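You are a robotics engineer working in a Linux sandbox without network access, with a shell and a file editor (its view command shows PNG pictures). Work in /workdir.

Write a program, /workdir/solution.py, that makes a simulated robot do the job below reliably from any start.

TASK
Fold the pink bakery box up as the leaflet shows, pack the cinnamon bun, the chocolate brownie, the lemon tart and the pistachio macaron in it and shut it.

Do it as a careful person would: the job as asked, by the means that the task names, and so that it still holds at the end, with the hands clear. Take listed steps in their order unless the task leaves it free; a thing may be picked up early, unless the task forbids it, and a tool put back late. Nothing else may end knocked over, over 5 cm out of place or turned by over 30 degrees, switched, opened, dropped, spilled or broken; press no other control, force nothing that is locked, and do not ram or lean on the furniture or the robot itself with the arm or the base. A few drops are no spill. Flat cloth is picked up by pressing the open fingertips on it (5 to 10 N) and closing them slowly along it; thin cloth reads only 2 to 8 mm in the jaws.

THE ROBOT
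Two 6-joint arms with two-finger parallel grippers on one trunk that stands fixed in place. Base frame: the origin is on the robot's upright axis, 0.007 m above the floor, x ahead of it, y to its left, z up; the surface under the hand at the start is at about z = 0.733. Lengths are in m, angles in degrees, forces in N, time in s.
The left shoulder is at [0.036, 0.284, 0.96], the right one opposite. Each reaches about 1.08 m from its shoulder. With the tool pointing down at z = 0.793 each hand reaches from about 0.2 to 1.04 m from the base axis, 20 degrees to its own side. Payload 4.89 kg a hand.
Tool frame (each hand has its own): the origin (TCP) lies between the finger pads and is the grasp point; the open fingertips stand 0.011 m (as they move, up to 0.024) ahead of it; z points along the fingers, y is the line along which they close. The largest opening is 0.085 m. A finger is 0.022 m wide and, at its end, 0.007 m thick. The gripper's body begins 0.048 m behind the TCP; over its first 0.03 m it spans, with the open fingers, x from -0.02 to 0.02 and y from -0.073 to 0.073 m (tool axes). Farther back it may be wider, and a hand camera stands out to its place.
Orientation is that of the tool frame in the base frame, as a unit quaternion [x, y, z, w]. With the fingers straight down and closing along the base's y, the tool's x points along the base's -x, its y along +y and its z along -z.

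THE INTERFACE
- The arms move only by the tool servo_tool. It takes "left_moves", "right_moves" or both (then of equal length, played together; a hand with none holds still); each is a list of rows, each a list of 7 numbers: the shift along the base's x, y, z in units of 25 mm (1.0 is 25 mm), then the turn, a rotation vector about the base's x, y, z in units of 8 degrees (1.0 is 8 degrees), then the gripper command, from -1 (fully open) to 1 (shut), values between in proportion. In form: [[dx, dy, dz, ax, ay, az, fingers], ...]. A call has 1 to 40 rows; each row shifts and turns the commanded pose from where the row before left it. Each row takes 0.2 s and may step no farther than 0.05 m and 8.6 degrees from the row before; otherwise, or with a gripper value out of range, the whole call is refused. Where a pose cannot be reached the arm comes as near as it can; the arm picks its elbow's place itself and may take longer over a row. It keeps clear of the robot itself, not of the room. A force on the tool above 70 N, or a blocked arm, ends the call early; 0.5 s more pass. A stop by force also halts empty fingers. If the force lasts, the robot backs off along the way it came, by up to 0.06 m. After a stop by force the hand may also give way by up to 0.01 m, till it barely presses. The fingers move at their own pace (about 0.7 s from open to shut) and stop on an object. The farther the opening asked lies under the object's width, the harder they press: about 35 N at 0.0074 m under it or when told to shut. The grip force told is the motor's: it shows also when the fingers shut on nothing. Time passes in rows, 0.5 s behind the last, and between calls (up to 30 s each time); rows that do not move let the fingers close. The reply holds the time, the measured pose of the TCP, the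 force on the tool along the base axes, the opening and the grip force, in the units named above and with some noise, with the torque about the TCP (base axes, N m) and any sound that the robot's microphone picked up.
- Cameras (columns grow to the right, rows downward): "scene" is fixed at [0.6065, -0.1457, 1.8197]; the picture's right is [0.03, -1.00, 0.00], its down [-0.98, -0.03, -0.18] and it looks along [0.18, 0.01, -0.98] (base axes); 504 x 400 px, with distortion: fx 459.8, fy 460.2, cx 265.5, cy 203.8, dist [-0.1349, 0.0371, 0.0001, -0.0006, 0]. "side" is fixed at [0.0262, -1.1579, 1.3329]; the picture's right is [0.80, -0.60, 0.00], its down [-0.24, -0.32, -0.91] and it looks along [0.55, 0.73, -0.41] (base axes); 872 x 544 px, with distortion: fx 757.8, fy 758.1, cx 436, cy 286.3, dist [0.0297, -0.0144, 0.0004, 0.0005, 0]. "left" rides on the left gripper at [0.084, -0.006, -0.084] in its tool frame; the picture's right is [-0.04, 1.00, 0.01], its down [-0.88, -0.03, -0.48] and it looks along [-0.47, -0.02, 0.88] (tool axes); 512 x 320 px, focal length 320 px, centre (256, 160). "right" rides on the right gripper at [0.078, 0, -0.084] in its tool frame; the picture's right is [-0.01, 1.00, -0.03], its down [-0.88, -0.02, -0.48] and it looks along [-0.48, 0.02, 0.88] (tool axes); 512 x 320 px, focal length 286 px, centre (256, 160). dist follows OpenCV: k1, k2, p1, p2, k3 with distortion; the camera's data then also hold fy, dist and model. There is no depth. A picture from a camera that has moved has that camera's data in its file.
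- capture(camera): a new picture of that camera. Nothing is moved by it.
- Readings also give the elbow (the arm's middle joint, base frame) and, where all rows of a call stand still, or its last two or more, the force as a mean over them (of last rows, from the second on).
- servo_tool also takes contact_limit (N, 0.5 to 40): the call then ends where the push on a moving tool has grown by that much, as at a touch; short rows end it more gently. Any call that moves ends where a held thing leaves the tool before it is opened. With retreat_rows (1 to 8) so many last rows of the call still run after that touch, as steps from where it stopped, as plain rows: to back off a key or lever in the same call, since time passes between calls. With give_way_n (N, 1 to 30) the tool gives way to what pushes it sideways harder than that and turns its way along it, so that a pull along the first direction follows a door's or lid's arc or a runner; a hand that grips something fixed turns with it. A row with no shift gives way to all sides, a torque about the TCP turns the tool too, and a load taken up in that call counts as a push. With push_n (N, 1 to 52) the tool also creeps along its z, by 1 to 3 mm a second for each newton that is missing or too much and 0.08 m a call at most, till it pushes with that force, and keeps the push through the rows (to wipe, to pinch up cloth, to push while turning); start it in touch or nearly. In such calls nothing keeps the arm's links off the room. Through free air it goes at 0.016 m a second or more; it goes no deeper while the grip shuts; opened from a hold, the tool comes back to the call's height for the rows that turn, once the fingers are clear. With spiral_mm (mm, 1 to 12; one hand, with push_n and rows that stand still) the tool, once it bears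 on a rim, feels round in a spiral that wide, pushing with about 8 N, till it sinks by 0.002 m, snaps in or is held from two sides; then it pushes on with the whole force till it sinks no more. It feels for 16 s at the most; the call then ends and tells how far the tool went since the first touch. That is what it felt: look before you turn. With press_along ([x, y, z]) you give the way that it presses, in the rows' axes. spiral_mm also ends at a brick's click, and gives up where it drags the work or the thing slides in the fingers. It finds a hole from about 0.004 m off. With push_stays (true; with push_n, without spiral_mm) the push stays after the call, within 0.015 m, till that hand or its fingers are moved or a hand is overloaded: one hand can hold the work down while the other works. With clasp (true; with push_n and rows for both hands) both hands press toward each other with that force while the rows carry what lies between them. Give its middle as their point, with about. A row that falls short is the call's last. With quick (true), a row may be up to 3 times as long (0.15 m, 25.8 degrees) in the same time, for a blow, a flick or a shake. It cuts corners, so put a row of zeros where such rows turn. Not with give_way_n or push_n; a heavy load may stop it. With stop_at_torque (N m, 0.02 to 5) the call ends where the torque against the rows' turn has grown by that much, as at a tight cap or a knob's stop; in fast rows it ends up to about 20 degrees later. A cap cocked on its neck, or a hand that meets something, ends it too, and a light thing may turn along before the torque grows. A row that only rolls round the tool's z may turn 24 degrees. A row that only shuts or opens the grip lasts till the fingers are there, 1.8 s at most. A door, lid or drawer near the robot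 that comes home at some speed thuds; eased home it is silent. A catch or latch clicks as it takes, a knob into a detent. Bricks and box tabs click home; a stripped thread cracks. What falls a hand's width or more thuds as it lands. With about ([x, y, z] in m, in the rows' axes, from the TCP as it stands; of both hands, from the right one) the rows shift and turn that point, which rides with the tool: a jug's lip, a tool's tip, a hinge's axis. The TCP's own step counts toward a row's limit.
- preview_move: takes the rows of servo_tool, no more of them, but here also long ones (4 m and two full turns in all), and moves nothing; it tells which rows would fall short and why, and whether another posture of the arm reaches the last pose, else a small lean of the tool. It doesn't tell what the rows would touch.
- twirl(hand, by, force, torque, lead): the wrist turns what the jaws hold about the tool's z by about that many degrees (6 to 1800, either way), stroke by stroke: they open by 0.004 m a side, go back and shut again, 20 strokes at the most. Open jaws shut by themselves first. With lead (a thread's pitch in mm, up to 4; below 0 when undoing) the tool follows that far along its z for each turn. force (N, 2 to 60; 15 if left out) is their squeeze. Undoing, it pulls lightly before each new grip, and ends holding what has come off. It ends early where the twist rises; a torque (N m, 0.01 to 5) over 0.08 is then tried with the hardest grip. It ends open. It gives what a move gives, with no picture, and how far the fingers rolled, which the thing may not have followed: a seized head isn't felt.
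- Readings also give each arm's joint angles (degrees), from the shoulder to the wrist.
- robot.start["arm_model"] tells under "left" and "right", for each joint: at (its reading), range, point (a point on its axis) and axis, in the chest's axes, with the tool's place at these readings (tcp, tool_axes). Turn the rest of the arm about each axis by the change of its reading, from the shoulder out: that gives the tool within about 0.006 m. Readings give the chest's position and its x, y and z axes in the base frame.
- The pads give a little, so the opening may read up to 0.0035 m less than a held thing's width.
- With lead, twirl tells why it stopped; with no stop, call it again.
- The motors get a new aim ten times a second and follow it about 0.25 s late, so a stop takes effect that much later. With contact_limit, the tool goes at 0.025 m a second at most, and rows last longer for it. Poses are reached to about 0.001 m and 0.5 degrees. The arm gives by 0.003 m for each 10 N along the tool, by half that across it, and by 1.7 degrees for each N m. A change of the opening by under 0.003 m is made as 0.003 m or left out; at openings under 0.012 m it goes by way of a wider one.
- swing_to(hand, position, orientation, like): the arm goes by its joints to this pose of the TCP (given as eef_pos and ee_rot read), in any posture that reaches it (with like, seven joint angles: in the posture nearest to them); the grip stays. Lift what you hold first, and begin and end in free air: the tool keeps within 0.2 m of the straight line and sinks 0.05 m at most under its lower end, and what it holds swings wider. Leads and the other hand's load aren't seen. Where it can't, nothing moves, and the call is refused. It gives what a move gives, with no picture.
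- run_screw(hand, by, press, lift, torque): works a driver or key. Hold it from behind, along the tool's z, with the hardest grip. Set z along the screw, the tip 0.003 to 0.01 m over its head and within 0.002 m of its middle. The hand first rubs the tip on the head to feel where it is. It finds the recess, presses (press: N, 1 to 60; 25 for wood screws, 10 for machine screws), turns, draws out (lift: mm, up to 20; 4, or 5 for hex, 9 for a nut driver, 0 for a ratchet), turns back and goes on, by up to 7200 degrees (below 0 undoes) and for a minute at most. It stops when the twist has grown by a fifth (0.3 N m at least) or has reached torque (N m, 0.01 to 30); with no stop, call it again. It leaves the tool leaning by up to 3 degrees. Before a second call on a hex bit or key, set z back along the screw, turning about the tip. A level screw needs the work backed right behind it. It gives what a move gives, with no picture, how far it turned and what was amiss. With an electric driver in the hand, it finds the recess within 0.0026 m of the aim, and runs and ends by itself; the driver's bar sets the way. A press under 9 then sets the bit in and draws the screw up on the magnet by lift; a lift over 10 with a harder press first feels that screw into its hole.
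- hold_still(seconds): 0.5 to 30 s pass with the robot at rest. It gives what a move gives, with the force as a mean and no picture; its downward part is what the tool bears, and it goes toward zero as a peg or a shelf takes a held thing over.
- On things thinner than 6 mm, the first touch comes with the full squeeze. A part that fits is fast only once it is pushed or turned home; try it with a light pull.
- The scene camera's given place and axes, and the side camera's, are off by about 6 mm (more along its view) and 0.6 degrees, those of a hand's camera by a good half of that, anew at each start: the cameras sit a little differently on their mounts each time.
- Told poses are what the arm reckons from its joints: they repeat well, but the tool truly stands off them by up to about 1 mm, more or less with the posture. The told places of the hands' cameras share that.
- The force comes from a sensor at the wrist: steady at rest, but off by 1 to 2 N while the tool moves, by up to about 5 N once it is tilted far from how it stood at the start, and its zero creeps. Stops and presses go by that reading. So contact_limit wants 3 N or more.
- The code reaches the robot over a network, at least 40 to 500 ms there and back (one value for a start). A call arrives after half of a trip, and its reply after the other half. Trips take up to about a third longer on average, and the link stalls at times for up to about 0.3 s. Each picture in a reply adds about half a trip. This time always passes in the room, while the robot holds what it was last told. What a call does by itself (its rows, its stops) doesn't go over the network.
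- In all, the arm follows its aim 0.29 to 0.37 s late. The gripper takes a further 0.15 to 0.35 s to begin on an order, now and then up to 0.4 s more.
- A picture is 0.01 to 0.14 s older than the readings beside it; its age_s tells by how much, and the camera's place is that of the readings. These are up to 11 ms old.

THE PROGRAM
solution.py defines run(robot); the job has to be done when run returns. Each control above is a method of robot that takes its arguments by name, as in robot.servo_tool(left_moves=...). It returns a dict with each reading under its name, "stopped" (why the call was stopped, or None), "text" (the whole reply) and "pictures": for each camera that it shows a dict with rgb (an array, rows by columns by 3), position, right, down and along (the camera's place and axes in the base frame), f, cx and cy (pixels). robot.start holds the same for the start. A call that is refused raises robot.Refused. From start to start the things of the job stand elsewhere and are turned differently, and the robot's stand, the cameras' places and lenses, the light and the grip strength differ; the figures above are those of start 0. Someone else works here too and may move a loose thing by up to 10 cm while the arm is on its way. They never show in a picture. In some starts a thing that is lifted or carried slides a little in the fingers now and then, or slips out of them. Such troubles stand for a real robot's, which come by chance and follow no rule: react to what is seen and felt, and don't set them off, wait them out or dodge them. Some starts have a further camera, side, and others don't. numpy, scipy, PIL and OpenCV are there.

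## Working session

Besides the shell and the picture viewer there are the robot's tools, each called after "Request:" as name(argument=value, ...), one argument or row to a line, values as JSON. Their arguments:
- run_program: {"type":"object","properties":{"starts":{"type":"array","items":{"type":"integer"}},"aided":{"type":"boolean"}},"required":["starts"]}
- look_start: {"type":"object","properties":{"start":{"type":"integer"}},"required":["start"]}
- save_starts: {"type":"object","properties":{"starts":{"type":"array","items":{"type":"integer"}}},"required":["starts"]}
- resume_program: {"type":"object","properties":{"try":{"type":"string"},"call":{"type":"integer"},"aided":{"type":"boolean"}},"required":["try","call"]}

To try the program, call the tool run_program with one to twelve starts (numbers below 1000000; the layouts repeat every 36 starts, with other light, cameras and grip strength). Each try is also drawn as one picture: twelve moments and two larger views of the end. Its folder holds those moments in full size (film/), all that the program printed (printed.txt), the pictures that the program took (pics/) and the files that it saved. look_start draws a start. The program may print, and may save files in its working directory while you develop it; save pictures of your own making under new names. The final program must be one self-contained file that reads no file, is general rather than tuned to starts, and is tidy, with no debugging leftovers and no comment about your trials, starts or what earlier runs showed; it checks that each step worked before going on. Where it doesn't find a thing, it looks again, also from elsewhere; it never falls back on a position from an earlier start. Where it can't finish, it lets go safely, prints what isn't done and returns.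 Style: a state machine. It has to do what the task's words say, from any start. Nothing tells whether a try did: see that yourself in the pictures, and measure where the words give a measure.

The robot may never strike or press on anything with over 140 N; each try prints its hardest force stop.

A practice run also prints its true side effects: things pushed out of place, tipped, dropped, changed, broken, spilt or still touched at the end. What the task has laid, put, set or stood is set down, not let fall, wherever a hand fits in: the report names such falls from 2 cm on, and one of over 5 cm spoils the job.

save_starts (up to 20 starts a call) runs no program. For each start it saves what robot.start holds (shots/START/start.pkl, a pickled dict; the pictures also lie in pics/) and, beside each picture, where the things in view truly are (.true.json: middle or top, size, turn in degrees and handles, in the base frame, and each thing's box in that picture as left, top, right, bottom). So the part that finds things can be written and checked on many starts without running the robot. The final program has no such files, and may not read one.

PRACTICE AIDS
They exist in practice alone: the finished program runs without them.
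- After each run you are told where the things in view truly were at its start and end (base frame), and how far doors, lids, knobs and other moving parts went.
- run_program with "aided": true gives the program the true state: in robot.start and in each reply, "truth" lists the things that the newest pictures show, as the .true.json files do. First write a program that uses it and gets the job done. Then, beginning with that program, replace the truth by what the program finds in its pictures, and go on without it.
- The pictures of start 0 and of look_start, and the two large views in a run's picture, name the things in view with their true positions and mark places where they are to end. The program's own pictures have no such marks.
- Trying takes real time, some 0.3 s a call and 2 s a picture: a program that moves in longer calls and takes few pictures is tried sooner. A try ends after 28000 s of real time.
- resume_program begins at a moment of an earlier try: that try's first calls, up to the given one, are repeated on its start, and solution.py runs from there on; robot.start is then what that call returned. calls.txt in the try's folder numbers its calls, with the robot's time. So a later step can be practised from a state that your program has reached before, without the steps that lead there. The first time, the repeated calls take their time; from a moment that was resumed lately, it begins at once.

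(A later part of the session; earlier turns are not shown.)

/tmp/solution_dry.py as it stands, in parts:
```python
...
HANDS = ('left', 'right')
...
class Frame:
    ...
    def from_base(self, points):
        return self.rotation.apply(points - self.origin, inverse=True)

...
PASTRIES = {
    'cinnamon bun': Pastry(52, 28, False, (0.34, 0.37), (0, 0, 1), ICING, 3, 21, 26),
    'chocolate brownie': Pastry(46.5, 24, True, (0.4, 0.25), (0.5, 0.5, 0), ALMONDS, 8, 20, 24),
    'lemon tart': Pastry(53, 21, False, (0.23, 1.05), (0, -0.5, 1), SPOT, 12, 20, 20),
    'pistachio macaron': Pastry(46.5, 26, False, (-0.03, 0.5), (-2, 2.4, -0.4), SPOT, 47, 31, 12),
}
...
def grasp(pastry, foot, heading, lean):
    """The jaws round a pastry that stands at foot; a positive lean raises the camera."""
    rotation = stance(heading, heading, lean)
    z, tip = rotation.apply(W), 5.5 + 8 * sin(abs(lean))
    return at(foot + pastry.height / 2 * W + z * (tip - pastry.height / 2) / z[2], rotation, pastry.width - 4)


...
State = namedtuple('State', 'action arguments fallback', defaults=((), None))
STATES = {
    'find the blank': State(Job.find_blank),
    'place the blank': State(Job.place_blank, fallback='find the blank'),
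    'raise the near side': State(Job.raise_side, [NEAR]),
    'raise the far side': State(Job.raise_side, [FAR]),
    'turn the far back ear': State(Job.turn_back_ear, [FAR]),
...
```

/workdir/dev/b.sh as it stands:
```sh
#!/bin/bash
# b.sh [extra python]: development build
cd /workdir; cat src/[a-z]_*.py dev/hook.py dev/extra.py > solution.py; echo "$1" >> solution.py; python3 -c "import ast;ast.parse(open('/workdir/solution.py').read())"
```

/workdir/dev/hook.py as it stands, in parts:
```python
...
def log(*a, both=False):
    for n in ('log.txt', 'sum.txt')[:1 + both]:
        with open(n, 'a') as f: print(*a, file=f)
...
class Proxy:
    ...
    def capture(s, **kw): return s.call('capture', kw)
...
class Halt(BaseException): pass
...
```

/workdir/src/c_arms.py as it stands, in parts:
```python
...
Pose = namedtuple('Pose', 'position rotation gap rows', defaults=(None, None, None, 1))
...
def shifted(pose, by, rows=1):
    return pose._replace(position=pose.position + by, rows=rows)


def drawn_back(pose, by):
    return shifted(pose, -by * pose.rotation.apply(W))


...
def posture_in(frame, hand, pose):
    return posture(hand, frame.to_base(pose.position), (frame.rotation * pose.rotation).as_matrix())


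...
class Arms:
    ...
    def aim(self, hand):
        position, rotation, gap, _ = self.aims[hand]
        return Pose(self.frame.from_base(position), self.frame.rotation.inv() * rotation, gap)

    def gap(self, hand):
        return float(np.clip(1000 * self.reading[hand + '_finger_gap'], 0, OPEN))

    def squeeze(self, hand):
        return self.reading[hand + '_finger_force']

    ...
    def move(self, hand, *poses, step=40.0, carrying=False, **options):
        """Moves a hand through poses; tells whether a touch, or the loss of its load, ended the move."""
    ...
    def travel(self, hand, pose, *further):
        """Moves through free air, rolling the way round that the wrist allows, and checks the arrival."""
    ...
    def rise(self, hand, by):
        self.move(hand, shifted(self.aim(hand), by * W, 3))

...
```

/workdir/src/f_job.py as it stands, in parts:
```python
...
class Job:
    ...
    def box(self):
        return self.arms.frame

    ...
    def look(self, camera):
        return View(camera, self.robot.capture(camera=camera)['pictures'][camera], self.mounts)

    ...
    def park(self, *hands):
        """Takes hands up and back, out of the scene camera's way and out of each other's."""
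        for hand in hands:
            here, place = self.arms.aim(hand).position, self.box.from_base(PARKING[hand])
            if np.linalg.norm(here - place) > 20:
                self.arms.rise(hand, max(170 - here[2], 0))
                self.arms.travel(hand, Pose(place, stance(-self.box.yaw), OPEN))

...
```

```bash
cd /workdir; dev/cs.py
```

```text
--- 045_start0 80 80 86 87 83 87 31 95 96 b39 46 46 52 b2 97 96 b36 |bun l-12 m15 .78(0,0) g48/1.2 |tar r12 m15 .83(1,3) g49/2.1 |mac l22 m13 .70(-1,1) g44/5.1 |bro r22 m10 .81(0,-1) g41/1.7 <shut_lid#456 ~97 RBE90 BW88 LID92 LBE90 FLAP88 bun(36,-38,18) brownie(-36,37,16) tart(-32,-37,15) macaron(34,36,17)> err4@raise_lid
--- 045_start1 80 80 85 87 85 86 30 96 100 b39 40 45 48 b1 96 98 b39 |bun r12 m15 .57(-2,1) g45/2.1 |bro r0 m14 .78(2,1) g38/2.0 |tar r22 m13 .87(0,-2) g45/2.0 |mac r22 m9 .95(-1,-2) g45/4.4 <shut_lid#448 ~95 [2,1,1 0 0] RBE90 BW88 LID93 LBE92 FLAP87 bun(38,-33,19) brownie(-33,-35,17) tart(-32,41,15) macaron(38,40,17)> err6@raise_back
--- 045_start2 79 80 86 87 84 85 29 97 96 b38 48 52 52 b1 98 99 b35 |bun l-12 m15 .62(-6,0) g46/1.9 |tar l0 m14 .83(-2,0) g45/1.0 <pack_pastry#341 FAILED the lemon tart has slipped out of the jaws tart(4,175,11)> |tar l0 m14 .82(-2,0) g44/2.2 |mac l22 m12 .87(0,0) g44/5.2 |bro r22 m12 .78(1,0) g40/1.3 <shut_lid#484 ~95 [0,0,0 0 0] RBE90 BW88 LID93 LBE92 FLAP87 bun(40,-38,17) brownie(-34,39,16) tart(-31,-34,14) macaron(36,38,16)> err6@raise_lid
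--- 045_start3 81 80 86 86 86 84 30 96 95 b39 48 43 48 b1 96 93 b38 |bun r12 m15 .64(0,1) g49/1.8 |bro r0 m14 .84(3,0) g46/0.8 |tar r22 m13 .82(-2,-1) g50/2.3 |mac r30 m7 .89(-2,-1) g44/4.7 <shut_lid#428 ~96 [1,-3,0 0 0] RBE90 BW88 LID92 LBE90 FLAP87 bun(35,-36,18) brownie(-35,-39,15) tart(-34,37,14) macaron(36,37,15)> err4@turn_far_front_ear
--- 045_start4 81 81 87 87 86 86 31 97 96 b39 47 41 52 b0 96 92 b37 |bun l-12 m15 .69(0,-2) g45/2.4 |tar l0 m14 .83(-5,-1) g44/2.6 |mac l22 m13 .89(-3,-1) g48/2.2 |bro l12 m9 .78(0,-2) g39/2.1 <shut_lid#440 ~95 [1,-2,1 0 0] RBE90 BW88 LID92 LBE90 FLAP87 bun(33,-35,17) tart(-29,-31,15)> err3@turn_far_front_ear
--- 045_start5 80 80 86 87 85 <stop: stopped in row 3 (right hand): the force on the tool passed its limit> <turn_near_front_ear#101 FAILED the right arm was stopped: stopped in row 3 (right hand): the force on the tool passed its limit at 70 N (the readings are from after the stop); the commanded pose is now the measured one> 86 31 95 97 b38 44 46 48 b1 94 93 b40 |bun l-12 m15 .80(0,0) g44/0.1 <pack_pastry#323 FAILED the cinnamon bun has slipped out of the jaws bun(32,-43,17)> |bro r12 m14 .66(-2,2) g38/2.6 |mac l30 m14 .88(1,1) g43/4.0 |tar r22 m10 .82(1,1) g45/2.4 <shut_lid#472 ~98 [1,-3,0 0 0] RBE90 BW88 LID92 FLAP87 LBE90 bun(33,-44,17) brownie(-33,-40,15) tart(-35,36,14) macaron(33,34,16)> err3@raise_lid
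--- 045_start6 80 80 87 88 87 87 31 96 96 b40 50 47 53 b1 98 98 b42 |tar l-12 m15 .62(1,-1) g49/1.9 |mac l12 m15 .89(1,0) g46/5.0 |bro l30 m13 .75(-2,1) g44/2.7 |bun r22 m13 .69(1,0) g43/2.0 <shut_lid#436 ~94 [0,0,0 0 0] RBE90 BW88 LID93 LBE92 FLAP87 bun(-32,38,17) brownie(36,39,16) tart(34,-34,14) macaron(-34,-35,16)> err5@raise_lid
--- 045_start16 80 80 86 87 86 <stop: stopped in row 3 (right hand): the force on the tool passed its limit> <turn_near_front_ear#105 FAILED the right arm was stopped: stopped in row 3 (right hand): the force on the tool passed its limit at 70 N (the readings are from after the stop); the commanded pose is now the measured one> 85 29 97 96 b37 43 44 51 b-0 <crease_near_wing#263 ~85 FAILED the fold stands at 85 degrees instead of 100 [0,-3,0 0 0] RW84> 99 94 b39 <find_pastries#314 FAILED the lemon tart is nowhere to be seen [-1,-1,0 0 0] BW37 WT83> <find_pastries#338 FAILED the lemon tart is nowhere to be seen> <find_pastries#356 FAILED the lemon tart is nowhere to be seen [-1,-2,0 0 0]> err5@bend_far_wing
--- 045_start22 79 81 86 86 84 85 29 96 95 b38 45 43 50 b-0 92 94 b40 |tar r12 m15 .76(-1,0) g50/5.5 |bro r12 m15 .76(2,-1) g38/2.6 <choose_pastry#372 bun r30 m14 0.49(1,-3) FAILED the cinnamon bun is not where it was seen> <choose_pastry#387 bun r30 m14 0.48(2,-2) FAILED the cinnamon bun is not where it was seen> <choose_pastry#404 bun r30 m13 0.49(2,-2) FAILED the cinnamon bun is not where it was seen> <choose_pastry#421 bun r30 m13 0.48(2,-2) FAILED the cinnamon bun is not where it was seen> err5@raise_lid
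--- 045_start24 79 81 89 88 86 85 31 97 96 b40 48 52 50 b0 96 98 b38 |tar r12 m15 .92(-1,1) g43/3.0 |bun r12 m15 .65(-1,0) g50/2.5 |mac r38 m13 .89(0,0) g46/6.7 |bro r22 m12 .84(1,1) g41/1.2 <shut_lid#442 ~96 [0,-2,0 0 0] RBE90 BW88 LID92 LBE92 FLAP88 bun(-33,-37,17) brownie(-36,38,16) tart(33,-36,13) macaron(33,36,16)> err3@bend_far_wing
--- 045_start28 79 80 86 87 86 85 30 96 100 b37 44 42 51 b1 96 95 b35 |bun l-12 m15 .76(-2,-1) g44/1.3 |tar l0 m14 .89(1,0) g45/3.1 |mac r30 m13 .86(0,1) g48/4.7 |bro l22 m10 .84(-1,0) g43/2.9 <shut_lid#450 ~97 [1,-1,0 0 0] RBE91 BW88 LID93 LBE92 FLAP87 bun(36,-37,16) brownie(35,36,15) tart(-33,-38,13) macaron(-33,34,16)> err8@raise_lid
--- 045_start34 80 80 85 87 85 85 28 96 97 b39 48 46 49 b1 97 95 b39 |mac r-12 m15 .74(-3,1) g49/4.4 |bro r12 m14 .82(0,2) g39/2.6 |tar r22 m13 .72(-1,-1) g50/2.5 |bun r38 m3 .55(-1,-2) g42/2.5 <pack_pastry#423 FAILED the cinnamon bun has slipped out of the jaws bun(112,173,22)t34> <choose_pastry#441 bun r22 m10 0.43(-1,-7) FAILED the cinnamon bun is not where it was seen> <choose_pastry#458 bun r22 m10 0.45(-1,-7) FAILED the cinnamon bun is not where it was seen> <choose_pastry#475 bun r22 m10 0.42(-1,-7) FAILED the cinnamon bun is not where it was seen> <choose_pastry#492 bun r22 m10 0.43(-1,-7) FAILED the cinnamon bun is not where it was seen> err5@crease_far_wing
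```

```bash
cd /workdir && cat dev/st.sh; dev/st.sh 045_start5 turn_near_front_ear | head -20; grep -n -A42 '== choose_pastry' runs/045_start5/log.txt | head -60 | cut -d- -f2- 
```

```text
#!/bin/bash
# st.sh run state...: the log of these states
R=$1; shift; for S in "$@"; do awk -v s="== $S" '/^==/{on=($0==s)} on' /workdir/runs/$R/log.txt | sed 's/  */ /g; s/ $//; s/^\(#[0-9]*\) [0-9]*s/\1/' | grep -v '^#[0-9]* \(scene\|left\|right\)$' | tr '\n' ';'; echo; done
== turn_near_front_ear;#102 R(1,-48,100) F(1,0,-1) g0/19;#103 R(1,-47,13) F(1,0,0) g0/20; stop: stopped in row 3 (right hand): the force on the tool passed its limit;#104 R(0,-48,7) F(-1,-1,3) g10/0 STOP; FAILED the right arm was stopped: stopped in row 3 (right hand): the force on the tool passed its limit at 70 N (the readings are from after the stop); the commanded pose is now the measured one;turn_near_front_ear#101 FAILED the right arm was stopped: stopped in row 3 (right hand): the force on the tool passed its limit at 70 N (the readings are from after the stop); the commanded pose is now the measured one;#105 L(-57,185,115) F(2,1,-1) g0/21;#106 R(-1,-48,116) F(1,-1,-1) g0/15;#107 R(-1,-48,147) F(0,0,-1) g0/15;#108 R(-322,-301,261) F(0,1,-1) g85/0;#109 L(-56,184,148) F(2,0,0) g0/21;#110 L(-475,534,262) F(1,0,0) g85/0;#112 L(-62,40,179) F(1,0,0) g85/0 [1,-1,0 0 0]; locate 0,0,0 -0.1 share 0.93 [0,-2,0 0 0];#114 L(-62,39,179) F(1,0,0) g85/0 [0,-2,0 0 0];#115 L(-483,527,261) F(1,-1,0) g85/0;== turn_near_front_ear;#116 R(-1,-48,99) F(1,-1,-1) g0/20;#117 R(0,-48,12) F(1,-1,0) g0/21;#118 R(0,-48,6) F(-3,1,34) g0/16 [1,-1,0 0 0];#119 L(-126,119,90) F(1,1,0) g0/21;#120 L(-126,119,19) F(2,1,0) g0/21;#121 L(-61,56,20) F(3,0,0) g0/21 RFE157;#122 L(-56,119,90) F(2,0,-1) g0/21 RFE86;#123 L(-112,118,156) F(2,0,0) g85/0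; locate 1,0,0 0.1 share 0.78 [1,-1,0 0 0];#126 L(-124,70,42) F(1,0,0) g0/21;#127 L(-97,69,42) F(-1,-1,0) g0/16 STOP RS92;#128 L(-121,70,95) F(1,0,0) g0/21 RS80;turn_near_front_ear#115 ~88 [1,-1,0 0 0] RS80 RFE86;
381:== choose_pastry
#295 802s L(-28,261,118) F(2,1,1) g72/0   
#296 804s L(-28,260,94) F(2,1,1) g72/0   
#297 804s left  
   spot bun left 0.80 -16,255,12 (0,0)
choose_pastry#294 bun l-12 m15 0.80(0,0)  
== pick_pastry_up
#298 806s L(-23,257,66) F(1,1,1) g72/0   
#299 809s L(-16,253,26) F(2,1,0) g72/0   
#300 811s L(-16,253,22) F(2,1,0) g57/0   
#301 813s L(-16,253,22) F(2,1,0) g56/0   
#302 814s L(-15,253,21) F(2,1,1) g54/0   
#303 816s L(-15,253,21) F(2,1,0) g53/0   
#304 818s L(-15,253,21) F(2,1,0) g51/0   
#305 820s L(-15,253,20) F(2,1,0) g50/0   
#306 822s L(-15,253,20) F(2,1,1) g48/1   
#307 822s L(-15,253,20) F(2,1,1) g48/1   
#308 824s L(-15,253,20) F(2,1,1) g48/1   
   stop: stopped in row 2 (left hand): the held thing left the tool; the comman
#309 826s L(-15,253,21) F(2,1,0) g47/0 STOP   
#310 827s L(-15,253,21) F(2,1,0) g48/0   
#311 828s L(-15,253,21) F(2,1,0) g48/0   
#312 829s L(-15,253,21) F(2,1,1) g46/2   
#313 830s L(-15,253,21) F(2,1,1) g46/1   
#314 831s L(-15,253,21) F(2,1,1) g46/1   
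   stop: stopped in row 2 (left hand): the held thing left the tool; the comman
#315 833s L(-15,253,21) F(3,1,-1) g46/1 STOP   
#316 834s L(-15,253,21) F(2,1,-1) g46/1   
#317 835s L(-15,253,21) F(2,1,-1) g46/1   
#318 837s L(-15,253,21) F(2,1,0) g44/2   
#319 838s L(-15,253,21) F(2,1,1) g44/1   
#320 839s L(-15,253,21) F(3,1,0) g44/1   
   stop: stopped in row 2 (left hand): the held thing left the tool; the comman
#321 842s L(-15,253,20) F(2,1,0) g44/1 STOP   
#322 843s L(-15,253,20) F(2,1,0) g44/1   
#323 844s L(-15,253,20) F(2,1,0) g44/0   
pick_pastry_up#297 g44/0.1  
== pack_pastry
#324 846s L(-15,253,76) F(2,1,0) g44/0    bun(-15,254,83)
#325 847s L(-15,253,76) F(2,1,0) g44/1   
#326 848s L(-15,253,76) F(2,1,0) g44/1   
#327 852s L(35,-37,77) F(2,0,-1) g44/0    bun(35,-36,83)
#328 853s L(35,-37,76) F(2,1,-1) g44/1   
-
458:== choose_pastry
#344 885s L(15,287,282) F(1,0,-1) g85/0   
#345 889s L(-368,491,263) F(1,1,0) g85/0   
#346 894s R(53,289,116) F(0,-1,-1) g66/0   
#347 896s R(53,289,92) F(0,0,0) g66/0   
#348 896s right  
   spot brownie right 0.66 61,282,12 (-2,2)
choose_pastry#343 brownie r12 m14 0.66(-2,2)  
== pick_pastry_up
#349 897s R(55,287,64) F(1,0,0) g66/0   
#350 901s R(62,282,24) F(1,0,0) g66/0   
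#351 902s R(62,281,20) F(0,0,0) g51/0   
#352 904s R(62,281,20) F(1,0,-1) g50/0   
#353 906s R(62,281,20) F(1,0,0) g49/0   
#354 908s R(62,281,20) F(1,0,-1) g48/0   
#355 910s R(62,281,19) F(1,0,-1) g46/0   
```

```bash
cd /workdir && awk '/== pick_pastry_up/{n++} n==4' runs/045_start24/log.txt | head -40; echo; awk '/== pick_pastry_up/{n++} n==4' runs/045_start34/log.txt | head -36; echo;  awk '/== pick_pastry_up/{n++} n==2' runs/045_start2/log.txt | head -36
```

```text
== pick_pastry_up
#389 1031s R(-23,224,65) F(2,1,0) g66/0   
#390 1035s R(-37,223,26) F(2,1,1) g66/0   
#391 1037s R(-39,223,23) F(2,1,1) g52/0   
#392 1039s R(-39,223,23) F(2,1,1) g50/0   
#393 1041s R(-39,223,23) F(2,2,1) g48/0   
#394 1043s R(-39,223,23) F(2,2,1) g48/1   
#395 1044s R(-39,223,23) F(2,2,1) g48/1   
#396 1045s R(-39,223,23) F(2,1,1) g48/1   
#397 1047s R(-39,223,23) F(3,1,2) g46/1   
#398 1048s R(-39,223,23) F(2,2,2) g46/1   
#399 1049s R(-39,223,23) F(2,2,2) g46/1   
#400 1052s R(-39,223,22) F(2,1,1) g45/1   
#401 1053s R(-39,223,22) F(2,1,2) g45/2   
#402 1054s R(-39,223,22) F(2,1,1) g44/1   
#403 1056s R(-39,223,22) F(2,0,3) g44/2   
#404 1058s R(-39,223,22) F(2,0,3) g44/2   
#405 1059s R(-39,223,22) F(2,0,3) g44/2   
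   stop: stopped in row 2 (right hand): the held thing left the tool; the comma
#406 1060s R(-40,223,21) F(2,1,3) g36/11 STOP   
#407 1061s R(-39,223,22) F(2,1,0) g44/1   
#408 1062s R(-39,223,22) F(2,1,0) g44/1   
#409 1064s R(-39,223,22) F(2,1,0) g41/2   
#410 1065s R(-39,223,22) F(2,1,1) g41/1   
#411 1066s R(-39,223,22) F(2,1,0) g41/1   
#412 1069s R(-39,223,22) F(2,1,1) g41/1   
#413 1070s R(-39,223,22) F(2,1,1) g41/1   
#414 1071s R(-39,223,22) F(3,1,1) g41/1   
pick_pastry_up#388 g41/1.2  
== pack_pastry
#415 1073s R(-40,223,78) F(2,1,-1) g41/1    brownie(-41,223,81)
#416 1074s R(-40,223,78) F(2,1,-1) g41/1   
#417 1075s R(-40,223,78) F(2,1,-1) g41/1   
#418 1079s R(-35,36,78) F(1,1,0) g41/1    brownie(-36,37,81)
#419 1080s R(-35,36,77) F(2,2,0) g41/1   
#420 1081s R(-35,36,78) F(2,1,0) g41/1   
#421 1085s R(-35,36,19) F(2,1,0) g41/1    brownie(-36,37,23)
#422 1087s R(-35,36,11) F(1,1,0) g41/2 STOP    brownie(-36,37,16)
#423 1090s R(-34,35,14) F(2,1,1) g54/0   
#424 1092s R(-25,26,102) F(2,1,0) g54/0   

== pick_pastry_up
#400 1037s R(224,248,60) F(-1,-2,1) g73/0   
#401 1041s R(243,266,26) F(-1,-1,1) g73/0   
#402 1043s R(245,267,23) F(0,-2,1) g57/0   
#403 1045s R(245,268,22) F(-1,-2,1) g55/0   
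#404 1047s R(245,268,22) F(-1,-2,0) g54/0   
#405 1049s R(245,268,22) F(-1,-2,1) g53/0   
#406 1051s R(245,268,22) F(-1,-1,0) g52/0   
#407 1053s R(245,268,21) F(-1,-2,1) g50/0   
#408 1055s R(245,268,21) F(-1,-1,1) g49/0   
#409 1057s R(246,268,21) F(-1,-2,1) g47/1   
#410 1058s R(246,268,21) F(-1,-2,0) g47/1   
#411 1059s R(246,268,21) F(-1,-2,1) g47/0   
   stop: stopped in row 2 (right hand): the held thing left the tool; the comma
#412 1061s R(246,268,21) F(-1,-2,1) g46/0 STOP   
#413 1062s R(246,268,21) F(-1,-2,1) g46/1   
#414 1063s R(246,268,21) F(-1,-2,0) g46/1   
#415 1065s R(246,268,21) F(-1,-2,1) g45/1   
#416 1066s R(246,268,21) F(-1,-2,1) g45/1   
#417 1068s R(246,268,21) F(0,-2,1) g45/1   
   stop: stopped in row 2 (right hand): the held thing left the tool; the comma
#418 1070s R(246,268,21) F(0,-1,1) g44/1 STOP   
#419 1071s R(246,268,21) F(0,-1,1) g44/1   
#420 1072s R(246,268,21) F(-1,-1,1) g44/1   
#421 1074s R(246,268,21) F(-1,-1,2) g42/2   
#422 1075s R(246,268,21) F(-1,-1,2) g42/2   
#423 1076s R(246,268,21) F(0,-1,2) g42/2   
pick_pastry_up#399 g42/2.5  
== pack_pastry
#424 1078s R(246,268,79) F(0,-2,1) g42/3    bun(245,269,85)
#425 1079s R(246,268,79) F(0,-2,1) g42/2   
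#426 1080s R(246,268,79) F(0,-2,1) g42/2   
   stop: stopped in row 19 (right hand): the held thing left the tool; the comm
#427 1085s R(58,62,80) F(0,-1,0) g44/0 STOP    bun(112,173,22)t34
#428 1086s R(58,62,80) F(0,-1,1) g44/0   
#429 1088s R(58,62,79) F(0,-1,1) g40/0   

== pick_pastry_up
#323 906s L(21,298,65) F(0,0,1) g72/0   
#324 910s L(21,298,23) F(0,1,2) g72/0   
#325 912s L(21,298,19) F(0,1,2) g58/0   
#326 914s L(21,298,19) F(0,0,2) g56/0   
#327 916s L(21,298,18) F(0,1,2) g56/0   
#328 918s L(21,298,18) F(0,1,2) g54/0   
#329 920s L(21,298,18) F(0,1,2) g52/0   
#330 922s L(21,298,18) F(0,1,2) g51/0   
#331 924s L(21,298,17) F(0,1,2) g49/0   
#332 926s L(21,298,17) F(0,1,2) g48/0   
#333 928s L(22,298,17) F(0,1,3) g46/1   
#334 929s L(22,298,17) F(0,1,3) g46/1   
#335 930s L(22,298,17) F(1,1,3) g46/1   
#336 932s L(21,298,18) F(0,1,3) g46/1   
#337 933s L(21,298,18) F(0,1,3) g45/1   
#338 934s L(21,298,18) F(0,1,3) g45/2   
#339 936s L(21,298,17) F(0,1,3) g45/2   
#340 937s L(21,298,17) F(0,1,3) g45/2   
#341 938s L(21,298,17) F(0,1,3) g45/1   
pick_pastry_up#322 g45/1.0  
== pack_pastry
#342 940s L(21,298,75) F(0,0,0) g45/1    tart(22,299,81)
#343 942s L(21,298,75) F(0,0,0) g45/2   
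#344 943s L(21,298,75) F(0,0,0) g45/1   
   stop: stopped in row 12 (left hand): the held thing left the tool; the comma
#345 946s L(-6,128,75) F(1,-1,1) g44/0 STOP    tart(4,175,11)
#346 947s L(-6,128,75) F(1,0,1) g44/0   
#347 949s L(-6,128,74) F(0,0,1) g41/0   
   FAILED the lemon tart has slipped out of the jaws
pack_pastry#341 FAILED the lemon tart has slipped out of the jaws   tart(4,175,11)
#348 950s L(-6,128,148) F(0,1,0) g41/0   
#349 956s L(-461,370,279) F(0,0,0) g85/0   
#350 956s scene  
#351 960s L(-39,18,190) F(0,0,0) g85/0  [-3,-6,0 1 0] 
#352 960s left  
```

```bash
cd /workdir && for D in runs/043_* runs/045_*; do awk -v d=${D#runs/} '/^==/{on=($2=="pick_pastry_up"||$2=="pack_pastry")} on&&/^#/{ if (match($0,/g[0-9]+\/[0-9]+/)) { s=substr($0,RSTART,RLENGTH); split(s,a,"/"); if (show) {print "    next", s; show=0}; if (a[2]+0>=7) {printf "%s prev %s | %s", d, prev, $0; show=1}; prev=s ($0~/STOP/?"S":"") } }' $D/log.txt; done; echo; grep -c 'held thing' runs/045_*/log.txt | tr '\n' ' '; sed -n '/#328/,/#343/p' runs/045_start5/log.txt; grep -n '^406\|^ *406' runs/045_start24/calls.txt | cut -c1-600; ls runs/045_start24 | grep -v pkl
```

```text
043_start24 prev g46/6 | #349 936s R(33,35,80) F(0,1,2) g46/7    macaron(34,35,83)    next g46/6
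043_start24 prev g46/6 | #351 942s R(33,35,14) F(0,1,4) g46/7   BW34 macaron(34,35,16)    next g57/0
043_start28 prev g46/1 | #321 922s L(-59,351,20) F(0,0,3) g39/12       next g45/0
043_start28 prev g46/1 | #358 1011s L(-115,327,18) F(0,-1,3) g41/13       next g46/0
043_start5 prev g42/2 | #321 829s R(-20,248,19) F(0,-1,3) g36/13       next g41/1
045_start0 prev g50/0 | #307 812s L(67,202,20) F(-1,0,3) g48/16       next g50/0
045_start0 prev g52/1 | #347 879s R(-78,212,21) F(1,0,4) g45/12 STOP       next g51/1
045_start1 prev g49/0 | #303 802s R(-42,239,19) F(0,0,1) g41/13       next g47/0
045_start2 prev g42/1 | #448 1155s R(-42,302,21) F(0,-1,1) g36/19       next g41/1
045_start2 prev g37/2S | #455 1165s R(-42,302,21) F(0,-1,1) g34/18       next g40/1
045_start22 prev g50/2 | #317 826s R(90,201,19) F(-2,0,0) g44/13       next g51/5
045_start22 prev g42/1 | #349 882s R(-44,267,20) F(0,0,1) g36/10       next g41/1
045_start24 prev g46/1 | #371 994s R(165,285,23) F(-1,1,2) g46/7       next g46/7
045_start24 prev g46/7 | #372 995s R(165,285,23) F(0,0,2) g46/7       next g46/7
045_start24 prev g46/7 | #373 997s R(165,285,23) F(0,0,2) g46/7       next g46/7
045_start24 prev g46/7 | #374 999s R(165,285,81) F(-1,1,1) g46/7    macaron(164,283,83)    next g46/6
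045_start24 prev g46/6 | #376 1001s R(165,285,81) F(-1,1,1) g46/7       next g46/6
045_start24 prev g46/6 | #378 1007s R(35,37,81) F(0,1,2) g46/7       next g46/7
045_start24 prev g46/7 | #379 1008s R(35,37,81) F(0,1,2) g46/7       next g46/7
045_start24 prev g46/7 | #380 1012s R(34,37,23) F(0,1,2) g46/7    macaron(34,35,24)    next g46/7
045_start24 prev g46/7 | #381 1014s R(35,36,15) F(0,1,2) g46/7 STOP    macaron(34,35,16)    next g57/0
045_start24 prev g44/2 | #406 1060s R(-40,223,21) F(2,1,3) g36/11 STOP       next g44/1
045_start3 prev g46/1 | #334 840s R(62,314,19) F(-1,0,3) g38/8 STOP       next g46/2
045_start6 prev g45/1 | #403 1125s R(-71,304,20) F(-2,-2,4) g42/26       next g44/0

runs/045_start0/log.txt:7 runs/045_start1/log.txt:6 runs/045_start16/log.txt:1 runs/045_start2/log.txt:6 runs/045_start22/log.txt:7 runs/045_start24/log.txt:3 runs/045_start28/log.txt:4 runs/045_start3/log.txt:4 runs/045_start34/log.txt:7 runs/045_start4/log.txt:7 runs/045_start5/log.txt:10 runs/045_start6/log.txt:5 #328 853s L(35,-37,76) F(2,1,-1) g44/1   
#329 854s L(35,-37,76) F(2,1,-1) g44/0   
   stop: stopped in row 1 (left hand): the held thing left the tool; the comman
#330 856s L(35,-37,76) F(2,1,0) g40/0 STOP    bun(32,-43,17)
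#331 857s L(35,-37,75) F(2,1,0) g40/0   
   FAILED the cinnamon bun has slipped out of the jaws
pack_pastry#323 FAILED the cinnamon bun has slipped out of the jaws   bun(32,-43,17)
#332 859s L(35,-37,148) F(1,1,-1) g40/0   
#333 863s L(-365,490,262) F(1,0,0) g85/0   
#334 863s scene  
#335 868s L(-33,25,190) F(1,0,-1) g85/0  [3,-6,0 -1 0] 
#336 868s left  
   locate 2,-4,0 -0.4 share 0.94 [1,-1,0 0 0]
#337 870s L(-35,29,190) F(1,0,-1) g85/0  [1,-1,0 0 0] 
#338 874s L(-368,489,262) F(1,0,-1) g85/0   
== find_pastries
#339 874s scene  
#340 878s L(-33,26,190) F(1,1,-1) g85/0   
#341 878s left  
   locate 0,0,0 0.1 share 0.88 [1,-1,0 0 0]
#342 882s L(15,287,282) F(1,1,-1) g85/0   
#343 882s left  
406:406 1060.3 s servo_tool
calls.txt
film
film.png
log.txt
pics
printed.txt
solution.py
sum.txt
```

```bash
cd /workdir && cat > dev/gr.py <<'EOF'
import re,glob,sys
for D in sorted(glob.glob('/workdir/runs/'+sys.argv[1])):
    t0=0; on=False; name=''
    for l in open(D+'/log.txt'):
        m=re.match(r'choose_pastry#\d+ (\w+) (\S+)',l)
        if m: name=m[1][:3]+' '+m[2]
        if l.startswith('=='):
            if on and name[:3]!='mac': print(D[-7:],name,''.join(out))
            on='pick_pastry' in l; out=[]
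        m=re.match(r'#(\d+) (\d+)s .* g(\d+)/(\d+) (STOP)?',l)
        if m and on:
            T={int(x.split()[0]):float(x.split()[1]) for x in open(D+'/calls.txt') if x[0].isdigit()}
            dt=T[int(m[1])]-T[int(m[1])-1]
            if int(m[4])>0 or len(out)>0: out.append((' ' if dt>1.45 else ',')+f"{m[3]}/{m[4]}"+('S' if m[5] else ''))
EOF
python3 dev/gr.py '045_start[0-6]'
```

```text
_start0 bun l-12  52/1,52/0,52/1 52/1,51/0,51/1 51/1,51/0,51/1 50/1S,50/1,50/0 48/16,50/0S,50/1 48/1,48/2,48/2 48/2S,48/2,48/1
_start0 tar r12  54/1,54/0,54/1 53/0,53/1,53/1 52/1,52/1,52/1 45/12S,51/1,51/1 50/1,50/2,50/2 49/2,49/1,49/2
_start0 bro r22  47/1,47/0,47/1 46/1,46/1,46/1,47/6S,45/1,45/1 44/2,44/2,44/2 44/1,44/2,44/2 43/2S,43/1,43/1 41/2,41/2,41/2
_start1 bun r12  41/13,47/0S,47/0 45/1S,45/1,45/1 44/1,45/2,45/2
_start1 bro r0  42/1,42/0,42/1 42/0,42/1,42/1 41/1,41/1,41/1 40/1S,40/1,40/1 39/2,39/2,39/1 38/2,38/3,38/2
_start1 tar r22  49/1,49/1,49/1 49/1,49/1,49/1 57/2S,48/1,48/2 47/2,47/1,47/2 45/2,46/2,45/2
_start2 bun l-12 ,50/1 48/1,48/2,48/2 48/1S,48/1,48/1 46/2,46/2,46/2
_start2 tar l0  46/1,46/1,46/1 46/1,45/1,45/2 45/2,45/2,45/1
_start2 tar l0 ,49/1,49/0 48/0,48/1,48/1 47/1,47/1,47/1 46/1,46/1,46/2 55/0S,46/2,46/2 44/2,44/2,44/2
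_start2 bro r22  45/1,45/0,45/1 43/1,43/1,43/1 42/1,42/1,42/1 36/19,41/1,41/1 40/2,40/1,40/1 37/2S 34/18 40/1
_start3 bun r12  52/1,52/1,52/1 52/1,52/1,51/1 48/4,60/2S,51/1 50/2,50/2,50/2 49/3,49/2,49/2
_start3 bro r0  47/1,47/1,47/1 46/2,46/1,46/1 38/8S,46/2,46/1
_start3 tar r22  52/2,52/1,52/2 51/0,51/2,51/2,52/1,52/2,52/2 51/2,51/2,51/2 50/3,50/2,50/2
_start4 bun l-12  50/1,50/1,50/1 49/1,49/1,49/1 48/1S,48/1,48/1 45/3,45/3,45/2
_start4 tar l0  49/1,49/1,49/1 48/1,48/1,48/0 48/1S,48/1,48/1 47/1S,47/1,47/1 46/1,46/2,46/2 45/2S,45/2,45/1 44/2,44/3,44/3
_start4 bro l12  43/1,43/0,43/1 42/1,42/1,42/1 41/1S,41/1,41/1 39/2,39/2,39/2
_start5 bun l-12  48/1,48/1,48/1 47/0S,48/0,48/0 46/2,46/1,46/1 46/1S,46/1,46/1 44/2,44/1,44/1 44/1S,44/1,44/0
_start5 bro r12  41/1,41/1,41/0 41/1,41/0,41/1 40/2S,40/2,40/2 39/3S,39/2,39/2 38/3,38/2,38/3
_start5 tar r22  48/1,48/0,48/0 47/2,47/2,47/1 54/1S 46/1,46/2 46/1S 46/2,46/2 51/1S,45/3,45/2
_start6 tar l-12  54/1,54/1,54/0 53/0S,53/0 52/1,52/1,52/0 49/2,49/2,49/2
_start6 bro l30  49/1,49/1,49/1 48/1S,48/1,48/1 47/1S,47/1,47/1 44/0 44/2,44/3,44/3
_start6 bun r22  48/1,48/1,48/0 48/1,48/0,48/0 46/1S,46/1,46/1 45/2,45/1,45/1 42/26,44/0S,44/0 43/1,43/2,43/2
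```

```bash
cd /workdir && for D in runs/045_*; do python3 - $D <<'EOF'
import sys,numpy as np
L=[x.split() for x in open(sys.argv[1]+'/calls.txt') if x[0].isdigit()]
d=[float(b[1])-float(a[1]) for a,b in zip(L,L[1:]) if b[2].startswith('capture')]
print(sys.argv[1], np.percentile(d,[10,50]).round(2), end='; ')
EOF
done; grep -m3 -h '^#' runs/045_start0/log.txt; grep 'place_blank#\|raise_near_side#' runs/045_start{0,3,22}/sum.txt
```

```text
#1 1s L(-229,195,309) F(0,0,0) g85/0  [-51,-244,-6 -13 0] 
#2 4s L(-400,329,271) F(1,0,0) g85/0   
#3 5s R(-148,-281,250) F(0,0,0) g85/0   
runs/045_start0/sum.txt:place_blank#5 [0,0,0 -1 0] 
runs/045_start0/sum.txt:raise_near_side#21 ~80 [0,-1,0 0 0] RS80
runs/045_start3/sum.txt:place_blank#5 [-1,-1,1 0 0] 
runs/045_start3/sum.txt:raise_near_side#25 ~80 [-1,0,1 0 0] RS81
runs/045_start22/sum.txt:place_blank#5 [0,-1,0 0 0] 
runs/045_start22/sum.txt:raise_near_side#25 ~80 [1,-2,0 0 0] RS79Traceback (most recent call last):
  File "<stdin>", line 4, in <module>
    return _quantile_unchecked(
        a, q, axis, out, overwrite_input, method, keepdims, weights)
    return _ureduce(a,
                    func=_quantile_ureduce_func,
    ...<5 lines>...
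                    overwrite_input=overwrite_input,
                    method=method)
    r = func(a, **kwargs)
    result = _quantile(arr,
                       quantiles=q,
    ...<2 lines>...
                       out=out,
                       weights=wgt)
    slices_having_nans = np.isnan(arr[-1, ...])
                                  ~~~^^^^^^^^^
IndexError: index -1 is out of bounds for axis 0 with size 0
Traceback (most recent call last):
  File "<stdin>", line 4, in <module>
IndexError: index -1 is out of bounds for axis 0 with size 0
Traceback (most recent call last):
  File "<stdin>", line 4, in <module>
IndexError: index -1 is out of bounds for axis 0 with size 0
Traceback (most recent call last):
  File "<stdin>", line 4, in <module>
IndexError: index -1 is out of bounds for axis 0 with size 0
Traceback (most recent call last):
  File "<stdin>", line 4, in <module>
IndexError: index -1 is out of bounds for axis 0 with size 0
Traceback (most recent call last):
  File "<stdin>", line 4, in <module>
IndexError: index -1 is out of bounds for axis 0 with size 0
Traceback (most recent call last):
  File "<stdin>", line 4, in <module>
IndexError: index -1 is out of bounds for axis 0 with size 0
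Traceback (most recent call last):
  File "<stdin>", line 4, in <module>
IndexError: index -1 is out of bounds for axis 0 with size 0
Traceback (most recent call last):
  File "<stdin>", line 4, in <module>
IndexError: index -1 is out of bounds for axis 0 with size 0
Traceback (most recent call last):
  File "<stdin>", line 4, in <module>
IndexError: index -1 is out of bounds for axis 0 with size 0
Traceback (most recent call last):
  File "<stdin>", line 4, in <module>
IndexError: index -1 is out of bounds for axis 0 with size 0
Traceback (most recent call last):
  File "<stdin>", line 4, in <module>
IndexError: index -1 is out of bounds for axis 0 with size 0
```

```bash
cd /workdir && awk '{print $4}' runs/045_start0/calls.txt | sort | uniq -c; for D in runs/045_*; do awk -v d=${D#*start} '$4!="servo_tool"&&$4!="hold_still"&&NR>3{x=$2-p; if(m==""||x<m)m=x} {p=$2} END{printf "%s:%.2f ", d, m}' $D/calls.txt; done
cat > dev/extra.py <<'EOF'
def experiment(s):
    A, P = s.arms, s.robot; R = P.robot
    def rd(r, h): return f"{r['clock']%100:.2f}:{1000*r[h+'_finger_gap']:.1f}/{r[h+'_finger_force']:.1f}" + ('S' if r.get('stopped') else '')
    def sample(h, n):
        out = []
        for _ in range(n):
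            r = R.preview_move(**{h + '_moves': [[0, 0, 0, 0, 0, 0, 0]]})
            if h + '_finger_gap' not in r: r = R.capture(camera=h)
            out.append(rd(r, h) if h + '_finger_gap' in r else str(list(r)))
        return ' '.join(out)
    s.park(*HANDS); s.look('scene')
    for k, name in enumerate(list(PASTRIES)[:3]):
        t = P.T[name]; c = s.box.from_base(np.array(t['centre']) * 1000); p = PASTRIES[name]; c[2] = 12
        hd = (t['yaw'] - s.box.yaw + 45) % 90 - 45 if p.square else 0
        h = max(HANDS, key=lambda h: posture_in(s.box, h, grasp(p, c, hd, -12))[0]); g = grasp(p, c, hd, -12)._replace(gap=75)
        w = 1000 * t['size'][0]; log(name, h, w, both=True)
        A.travel(h, drawn_back(g, 90), g._replace(rows=6)); A.move(h, Pose(gap=w + 1.5, rows=3))
        for d in (-1.6, -4.7, 1.5, -4.7, -7.8):
            A.move(h, shifted(A.aim(h), 0.2 * U)._replace(gap=w + d), carrying=True)
            log(' ', f'{w+d:.1f}', rd(A.reading, h), sample(h, 7), both=True)
        A.move(h, Pose(gap=75, rows=3)); A.rise(h, 90); s.park(h)
    raise Halt()
STATES['raise the near side'] = State(experiment)
EOF
dev/b.sh
```

```text
     60 capture
      8 hold_still
    408 servo_tool
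0:0.10 1:0.00 16:0.00 2:0.20 22:0.10 24:0.20 28:0.30 3:0.00 34:0.20 4:0.30 5:0.10 6:0.40 
```

Request:
run_program(
  starts=[1],
  aided=true,
)

```text
start 1: the program ran to its end; ended at 137 s after 272 calls; force stops 0; side effects: none; picture: runs/046_start1/film.png
truly, at the start (base frame, m): pink bakery box middle [0.771, -0.294, 0.74], turned 178.0 degrees; cinnamon bun middle [0.685, 0.028, 0.764], turned 115.0 degrees; pink bakery box inside top [0.771, -0.296, 0.741], turned 178.0 degrees; chocolate brownie middle [0.764, 0.05, 0.762], turned 86.0 degrees; lemon tart middle [0.859, 0.024, 0.761], turned 21.0 degrees; pistachio macaron middle [0.929, 0.051, 0.763], turned -146.0 degrees; pink bakery box right side middle [0.658, -0.291, 0.74], turned to 0.0 degrees (shut 90.0, open 0.0); pink bakery box right back ear middle [0.655, -0.408, 0.74], turned to 0.0 degrees (shut 90.0, open 0.0); pink bakery box right front ear middle [0.662, -0.173, 0.74], turned to -0.0 degrees (shut 90.0, open 0.0); pink bakery box back wall middle [0.768, -0.413, 0.74], turned to -0.0 degrees (shut 90.0, open 0.0); pink bakery box right lid wing middle [0.662, -0.526, 0.74], turned to 0.0 degrees (shut 90.0, open 0.0); pink bakery box front wall middle [0.775, -0.176, 0.74], turned to -0.0 degrees (shut 90.0, open 0.0); pink bakery box wall top middle [0.776, -0.146, 0.74], turned to -0.0 degrees (shut 90.0, open 0.0); pink bakery box lid middle [0.764, -0.525, 0.74], turned to 0.0 degrees (shut 90.0, open 0.0); pink bakery box inner wall middle [0.777, -0.117, 0.74], turned to -0.0 degrees (shut 90.0, open 0.0); walnut serving board middle [0.81, 0.03, 0.744], turned -96.0 degrees
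truly, at the end (base frame, m): pink bakery box middle [0.771, -0.294, 0.74], turned 178.0 degrees; cinnamon bun middle [0.687, 0.029, 0.764], turned 115.0 degrees; pink bakery box inside top [0.771, -0.296, 0.741], turned 178.0 degrees; chocolate brownie middle [0.764, 0.05, 0.762], turned 86.0 degrees; lemon tart middle [0.861, 0.024, 0.761], turned 21.0 degrees; pistachio macaron middle [0.929, 0.051, 0.763], turned -146.0 degrees; pink bakery box right lid wing middle [0.662, -0.526, 0.74], turned to 0.0 degrees (shut 90.0, open 0.0); pink bakery box right back ear middle [0.655, -0.408, 0.74], turned to 0.0 degrees (shut 90.0, open 0.0); pink bakery box right side middle [0.658, -0.291, 0.74], turned to 0.0 degrees (shut 90.0, open 0.0)
truly, parts that move: pink bakery box right side turns from 90 (shut) to 0 (open) degrees: 0 at the start, 0 to 0 on the way, 0 at the end; pink bakery box right back ear turns from 90 (shut) to 0 (open) degrees: 0 at the start, 0 to 0 on the way, 0 at the end; pink bakery box right front ear turns from 90 (shut) to 0 (open) degrees: -0 at the start, -0 to -0 on the way, -0 at the end; pink bakery box back wall turns from 90 (shut) to 0 (open) degrees: -0 at the start, -0 to -0 on the way, 0 at the end; pink bakery box right lid wing turns from 90 (shut) to 0 (open) degrees: 0 at the start, 0 to 0 on the way, 0 at the end; pink bakery box front wall turns from 90 (shut) to 0 (open) degrees: -0 at the start, -0 to -0 on the way, -0 at the end; pink bakery box wall top turns from 90 (shut) to 0 (open) degrees: -0 at the start, -0 to -0 on the way, 0 at the end; pink bakery box lid turns from 90 (shut) to 0 (open) degrees: 0 at the start, 0 to 0 on the way, -0 at the end
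```

```bash
cd /workdir && cat runs/046_start1/sum.txt | cut -c1-400 | head -40
```

```text
find_blank#0 [0,0,10 -1 0] 
place_blank#5 [0,0,1 -1 0] 
cinnamon bun left 50.0
  48.4 54.00:48.3/0.2 ['stopped', 'text', 'taken', 'truth', 'pictures'] ['stopped', 'text', 'taken', 'truth', 'pictures'] ['stopped', 'text', 'taken', 'truth', 'pictures'] ['stopped', 'text', 'taken', 'truth', 'pictures'] ['stopped', 'text', 'taken', 'truth', 'pictures'] ['stopped', 'text', 'taken', 'truth', 'pictures'] ['stopped', 'text', 'taken', 'truth', 'pictures']
  45.3 56.40:46.1/1.6 ['stopped', 'text', 'taken', 'truth', 'pictures'] ['stopped', 'text', 'taken', 'truth', 'pictures'] ['stopped', 'text', 'taken', 'truth', 'pictures'] ['stopped', 'text', 'taken', 'truth', 'pictures'] ['stopped', 'text', 'taken', 'truth', 'pictures'] ['stopped', 'text', 'taken', 'truth', 'pictures'] ['stopped', 'text', 'taken', 'truth', 'pictures']
  51.5 58.60:51.5/0.0 ['stopped', 'text', 'taken', 'truth', 'pictures'] ['stopped', 'text', 'taken', 'truth', 'pictures'] ['stopped', 'text', 'taken', 'truth', 'pictures'] ['stopped', 'text', 'taken', 'truth', 'pictures'] ['stopped', 'text', 'taken', 'truth', 'pictures'] ['stopped', 'text', 'taken', 'truth', 'pictures'] ['stopped', 'text', 'taken', 'truth', 'pictures']
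  45.3 62.20:50.9/1.7S ['stopped', 'text', 'taken', 'truth', 'pictures'] ['stopped', 'text', 'taken', 'truth', 'pictures'] ['stopped', 'text', 'taken', 'truth', 'pictures'] ['stopped', 'text', 'taken', 'truth', 'pictures'] ['stopped', 'text', 'taken', 'truth', 'pictures'] ['stopped', 'text', 'taken', 'truth', 'pictures'] ['stopped', 'text', 'taken', 'truth', 'pictures']
  42.2 64.50:42.9/3.6 ['stopped', 'text', 'taken', 'truth', 'pictures'] ['stopped', 'text', 'taken', 'truth', 'pictures'] ['stopped', 'text', 'taken', 'truth', 'pictures'] ['stopped', 'text', 'taken', 'truth', 'pictures'] ['stopped', 'text', 'taken', 'truth', 'pictures'] ['stopped', 'text', 'taken', 'truth', 'pictures'] ['stopped', 'text', 'taken', 'truth', 'pictures']
chocolate brownie left 43.0
  41.4 84.10:42.2/0.8 ['stopped', 'text', 'taken', 'truth', 'pictures'] ['stopped', 'text', 'taken', 'truth', 'pictures'] ['stopped', 'text', 'taken', 'truth', 'pictures'] ['stopped', 'text', 'taken', 'truth', 'pictures'] ['stopped', 'text', 'taken', 'truth', 'pictures'] ['stopped', 'text', 'taken', 'truth', 'pictures'] ['stopped', 'text', 'taken', 'truth', 'pictures']
  38.3 86.40:38.7/1.8 ['stopped', 'text', 'taken', 'truth', 'pictures'] ['stopped', 'text', 'taken', 'truth', 'pictures'] ['stopped', 'text', 'taken', 'truth', 'pictures'] ['stopped', 'text', 'taken', 'truth', 'pictures'] ['stopped', 'text', 'taken', 'truth', 'pictures'] ['stopped', 'text', 'taken', 'truth', 'pictures'] ['stopped', 'text', 'taken', 'truth', 'pictures']
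  44.5 88.70:44.8/0.0 ['stopped', 'text', 'taken', 'truth', 'pictures'] ['stopped', 'text', 'taken', 'truth', 'pictures'] ['stopped', 'text', 'taken', 'truth', 'pictures'] ['stopped', 'text', 'taken', 'truth', 'pictures'] ['stopped', 'text', 'taken', 'truth', 'pictures'] ['stopped', 'text', 'taken', 'truth', 'pictures'] ['stopped', 'text', 'taken', 'truth', 'pictures']
  38.3 91.80:38.7/2.6S ['stopped', 'text', 'taken', 'truth', 'pictures'] ['stopped', 'text', 'taken', 'truth', 'pictures'] ['stopped', 'text', 'taken', 'truth', 'pictures'] ['stopped', 'text', 'taken', 'truth', 'pictures'] ['stopped', 'text', 'taken', 'truth', 'pictures'] ['stopped', 'text', 'taken', 'truth', 'pictures'] ['stopped', 'text', 'taken', 'truth', 'pictures']
  35.2 94.30:36.5/4.0 ['stopped', 'text', 'taken', 'truth', 'pictures'] ['stopped', 'text', 'taken', 'truth', 'pictures'] ['stopped', 'text', 'taken', 'truth', 'pictures'] ['stopped', 'text', 'taken', 'truth', 'pictures'] ['stopped', 'text', 'taken', 'truth', 'pictures'] ['stopped', 'text', 'taken', 'truth', 'pictures'] ['stopped', 'text', 'taken', 'truth', 'pictures']
lemon tart left 51.0
  49.4 14.00:50.6/0.6 ['stopped', 'text', 'taken', 'truth', 'pictures'] ['stopped', 'text', 'taken', 'truth', 'pictures'] ['stopped', 'text', 'taken', 'truth', 'pictures'] ['stopped', 'text', 'taken', 'truth', 'pictures'] ['stopped', 'text', 'taken', 'truth', 'pictures'] ['stopped', 'text', 'taken', 'truth', 'pictures'] ['stopped', 'text', 'taken', 'truth', 'pictures']
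  46.3 16.30:47.4/2.1 ['stopped', 'text', 'taken', 'truth', 'pictures'] ['stopped', 'text', 'taken', 'truth', 'pictures'] ['stopped', 'text', 'taken', 'truth', 'pictures'] ['stopped', 'text', 'taken', 'truth', 'pictures'] ['stopped', 'text', 'taken', 'truth', 'pictures'] ['stopped', 'text', 'taken', 'truth', 'pictures'] ['stopped', 'text', 'taken', 'truth', 'pictures']
  52.5 18.80:52.8/0.0 ['stopped', 'text', 'taken', 'truth', 'pictures'] ['stopped', 'text', 'taken', 'truth', 'pictures'] ['stopped', 'text', 'taken', 'truth', 'pictures'] ['stopped', 'text', 'taken', 'truth', 'pictures'] ['stopped', 'text', 'taken', 'truth', 'pictures'] ['stopped', 'text', 'taken', 'truth', 'pictures'] ['stopped', 'text', 'taken', 'truth', 'pictures']
  46.3 23.00:46.7/1.5 ['stopped', 'text', 'taken', 'truth', 'pictures'] ['stopped', 'text', 'taken', 'truth', 'pictures'] ['stopped', 'text', 'taken', 'truth', 'pictures'] ['stopped', 'text', 'taken', 'truth', 'pictures'] ['stopped', 'text', 'taken', 'truth', 'pictures'] ['stopped', 'text', 'taken', 'truth', 'pictures'] ['stopped', 'text', 'taken', 'truth', 'pictures']
  43.2 25.60:44.2/3.0 ['stopped', 'text', 'taken', 'truth', 'pictures'] ['stopped', 'text', 'taken', 'truth', 'pictures'] ['stopped', 'text', 'taken', 'truth', 'pictures'] ['stopped', 'text', 'taken', 'truth', 'pictures'] ['stopped', 'text', 'taken', 'truth', 'pictures'] ['stopped', 'text', 'taken', 'truth', 'pictures'] ['stopped', 'text', 'taken', 'truth', 'pictures']
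```

```bash
cd /workdir && sed -i "s/name\[:3\]!='mac'/(name[:3]=='mac')==(len(sys.argv)>2)/" dev/gr.py && python3 dev/gr.py '045_*' m | cut -c8-120
cat > dev/extra.py <<'EOF'
def experiment(s):
    A, P = s.arms, s.robot; R = P.robot; rng = np.random.default_rng(1)
    def mv(h, *p):
        t = A.reading['clock']; A.move(h, *p, carrying=True); r = A.reading
        return f"{r['clock']-t:.1f}s:{A.gap(h)-A.aims[h].gap:.0f}/{A.squeeze(h):.1f}" + ('S' if r.get('stopped') else '')
    s.park(*HANDS); s.look('scene')
    for k, name in enumerate(list(PASTRIES)[:3]):
        t = P.T[name]; c = s.box.from_base(np.array(t['centre']) * 1000); p = PASTRIES[name]; c[2] = 13
        hd = (t['yaw'] - s.box.yaw + 45) % 90 - 45 if p.square else 0
        h = max(HANDS, key=lambda h: posture_in(s.box, h, grasp(p, c, hd, -12))[0]); g = grasp(p, c, hd, -12)._replace(gap=75)
        w = 1000 * t['size'][0]; log(name, h, w, both=True)
        A.travel(h, drawn_back(g, 90), g._replace(rows=6))
        for mode in 'AAABBBCC':
            g0 = w + 3.1 + rng.uniform(0, 3.1); A.move(h, g._replace(gap=g0, rows=3), Pose(rows=2)); out = []
            if mode == 'C': out.append(mv(h, shifted(g, 3 * W)._replace(gap=g0 - 12.4, rows=12)))
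            else:
                for i in range(1, 5):
                    out.append(mv(h, Pose(gap=g0 - 3.1 * i) if mode == 'A' else shifted(g, 1.5 * (i % 2) * W)._replace(gap=g0 - 3.1 * i)))
            log(' ', mode, f'{g0-w-3.1:.1f}', *out, both=True)
        A.move(h, Pose(gap=75, rows=3)); A.rise(h, 90); s.park(h)
    raise Halt()
STATES['raise the near side'] = State(experiment)
EOF
dev/b.sh
```

```text
 mac l22  44/1,44/0,44/0 44/5,44/5,44/5
 mac r22  45/2,45/1,45/2 45/4,45/4,45/4
 mac l22  44/5,44/6,44/5
 mac r38  46/1,46/1,46/1 46/7,46/7,46/7
 mac r30  48/1,48/1,48/1 48/4,48/5,48/5
 mac r30  44/4,44/5,44/5
 mac r-12  49/5,49/4,49/4
 mac l22  48/2,48/2,48/2
 mac l30  43/4,43/4,43/4
 mac l12  46/1 46/6,46/6,46/5
```

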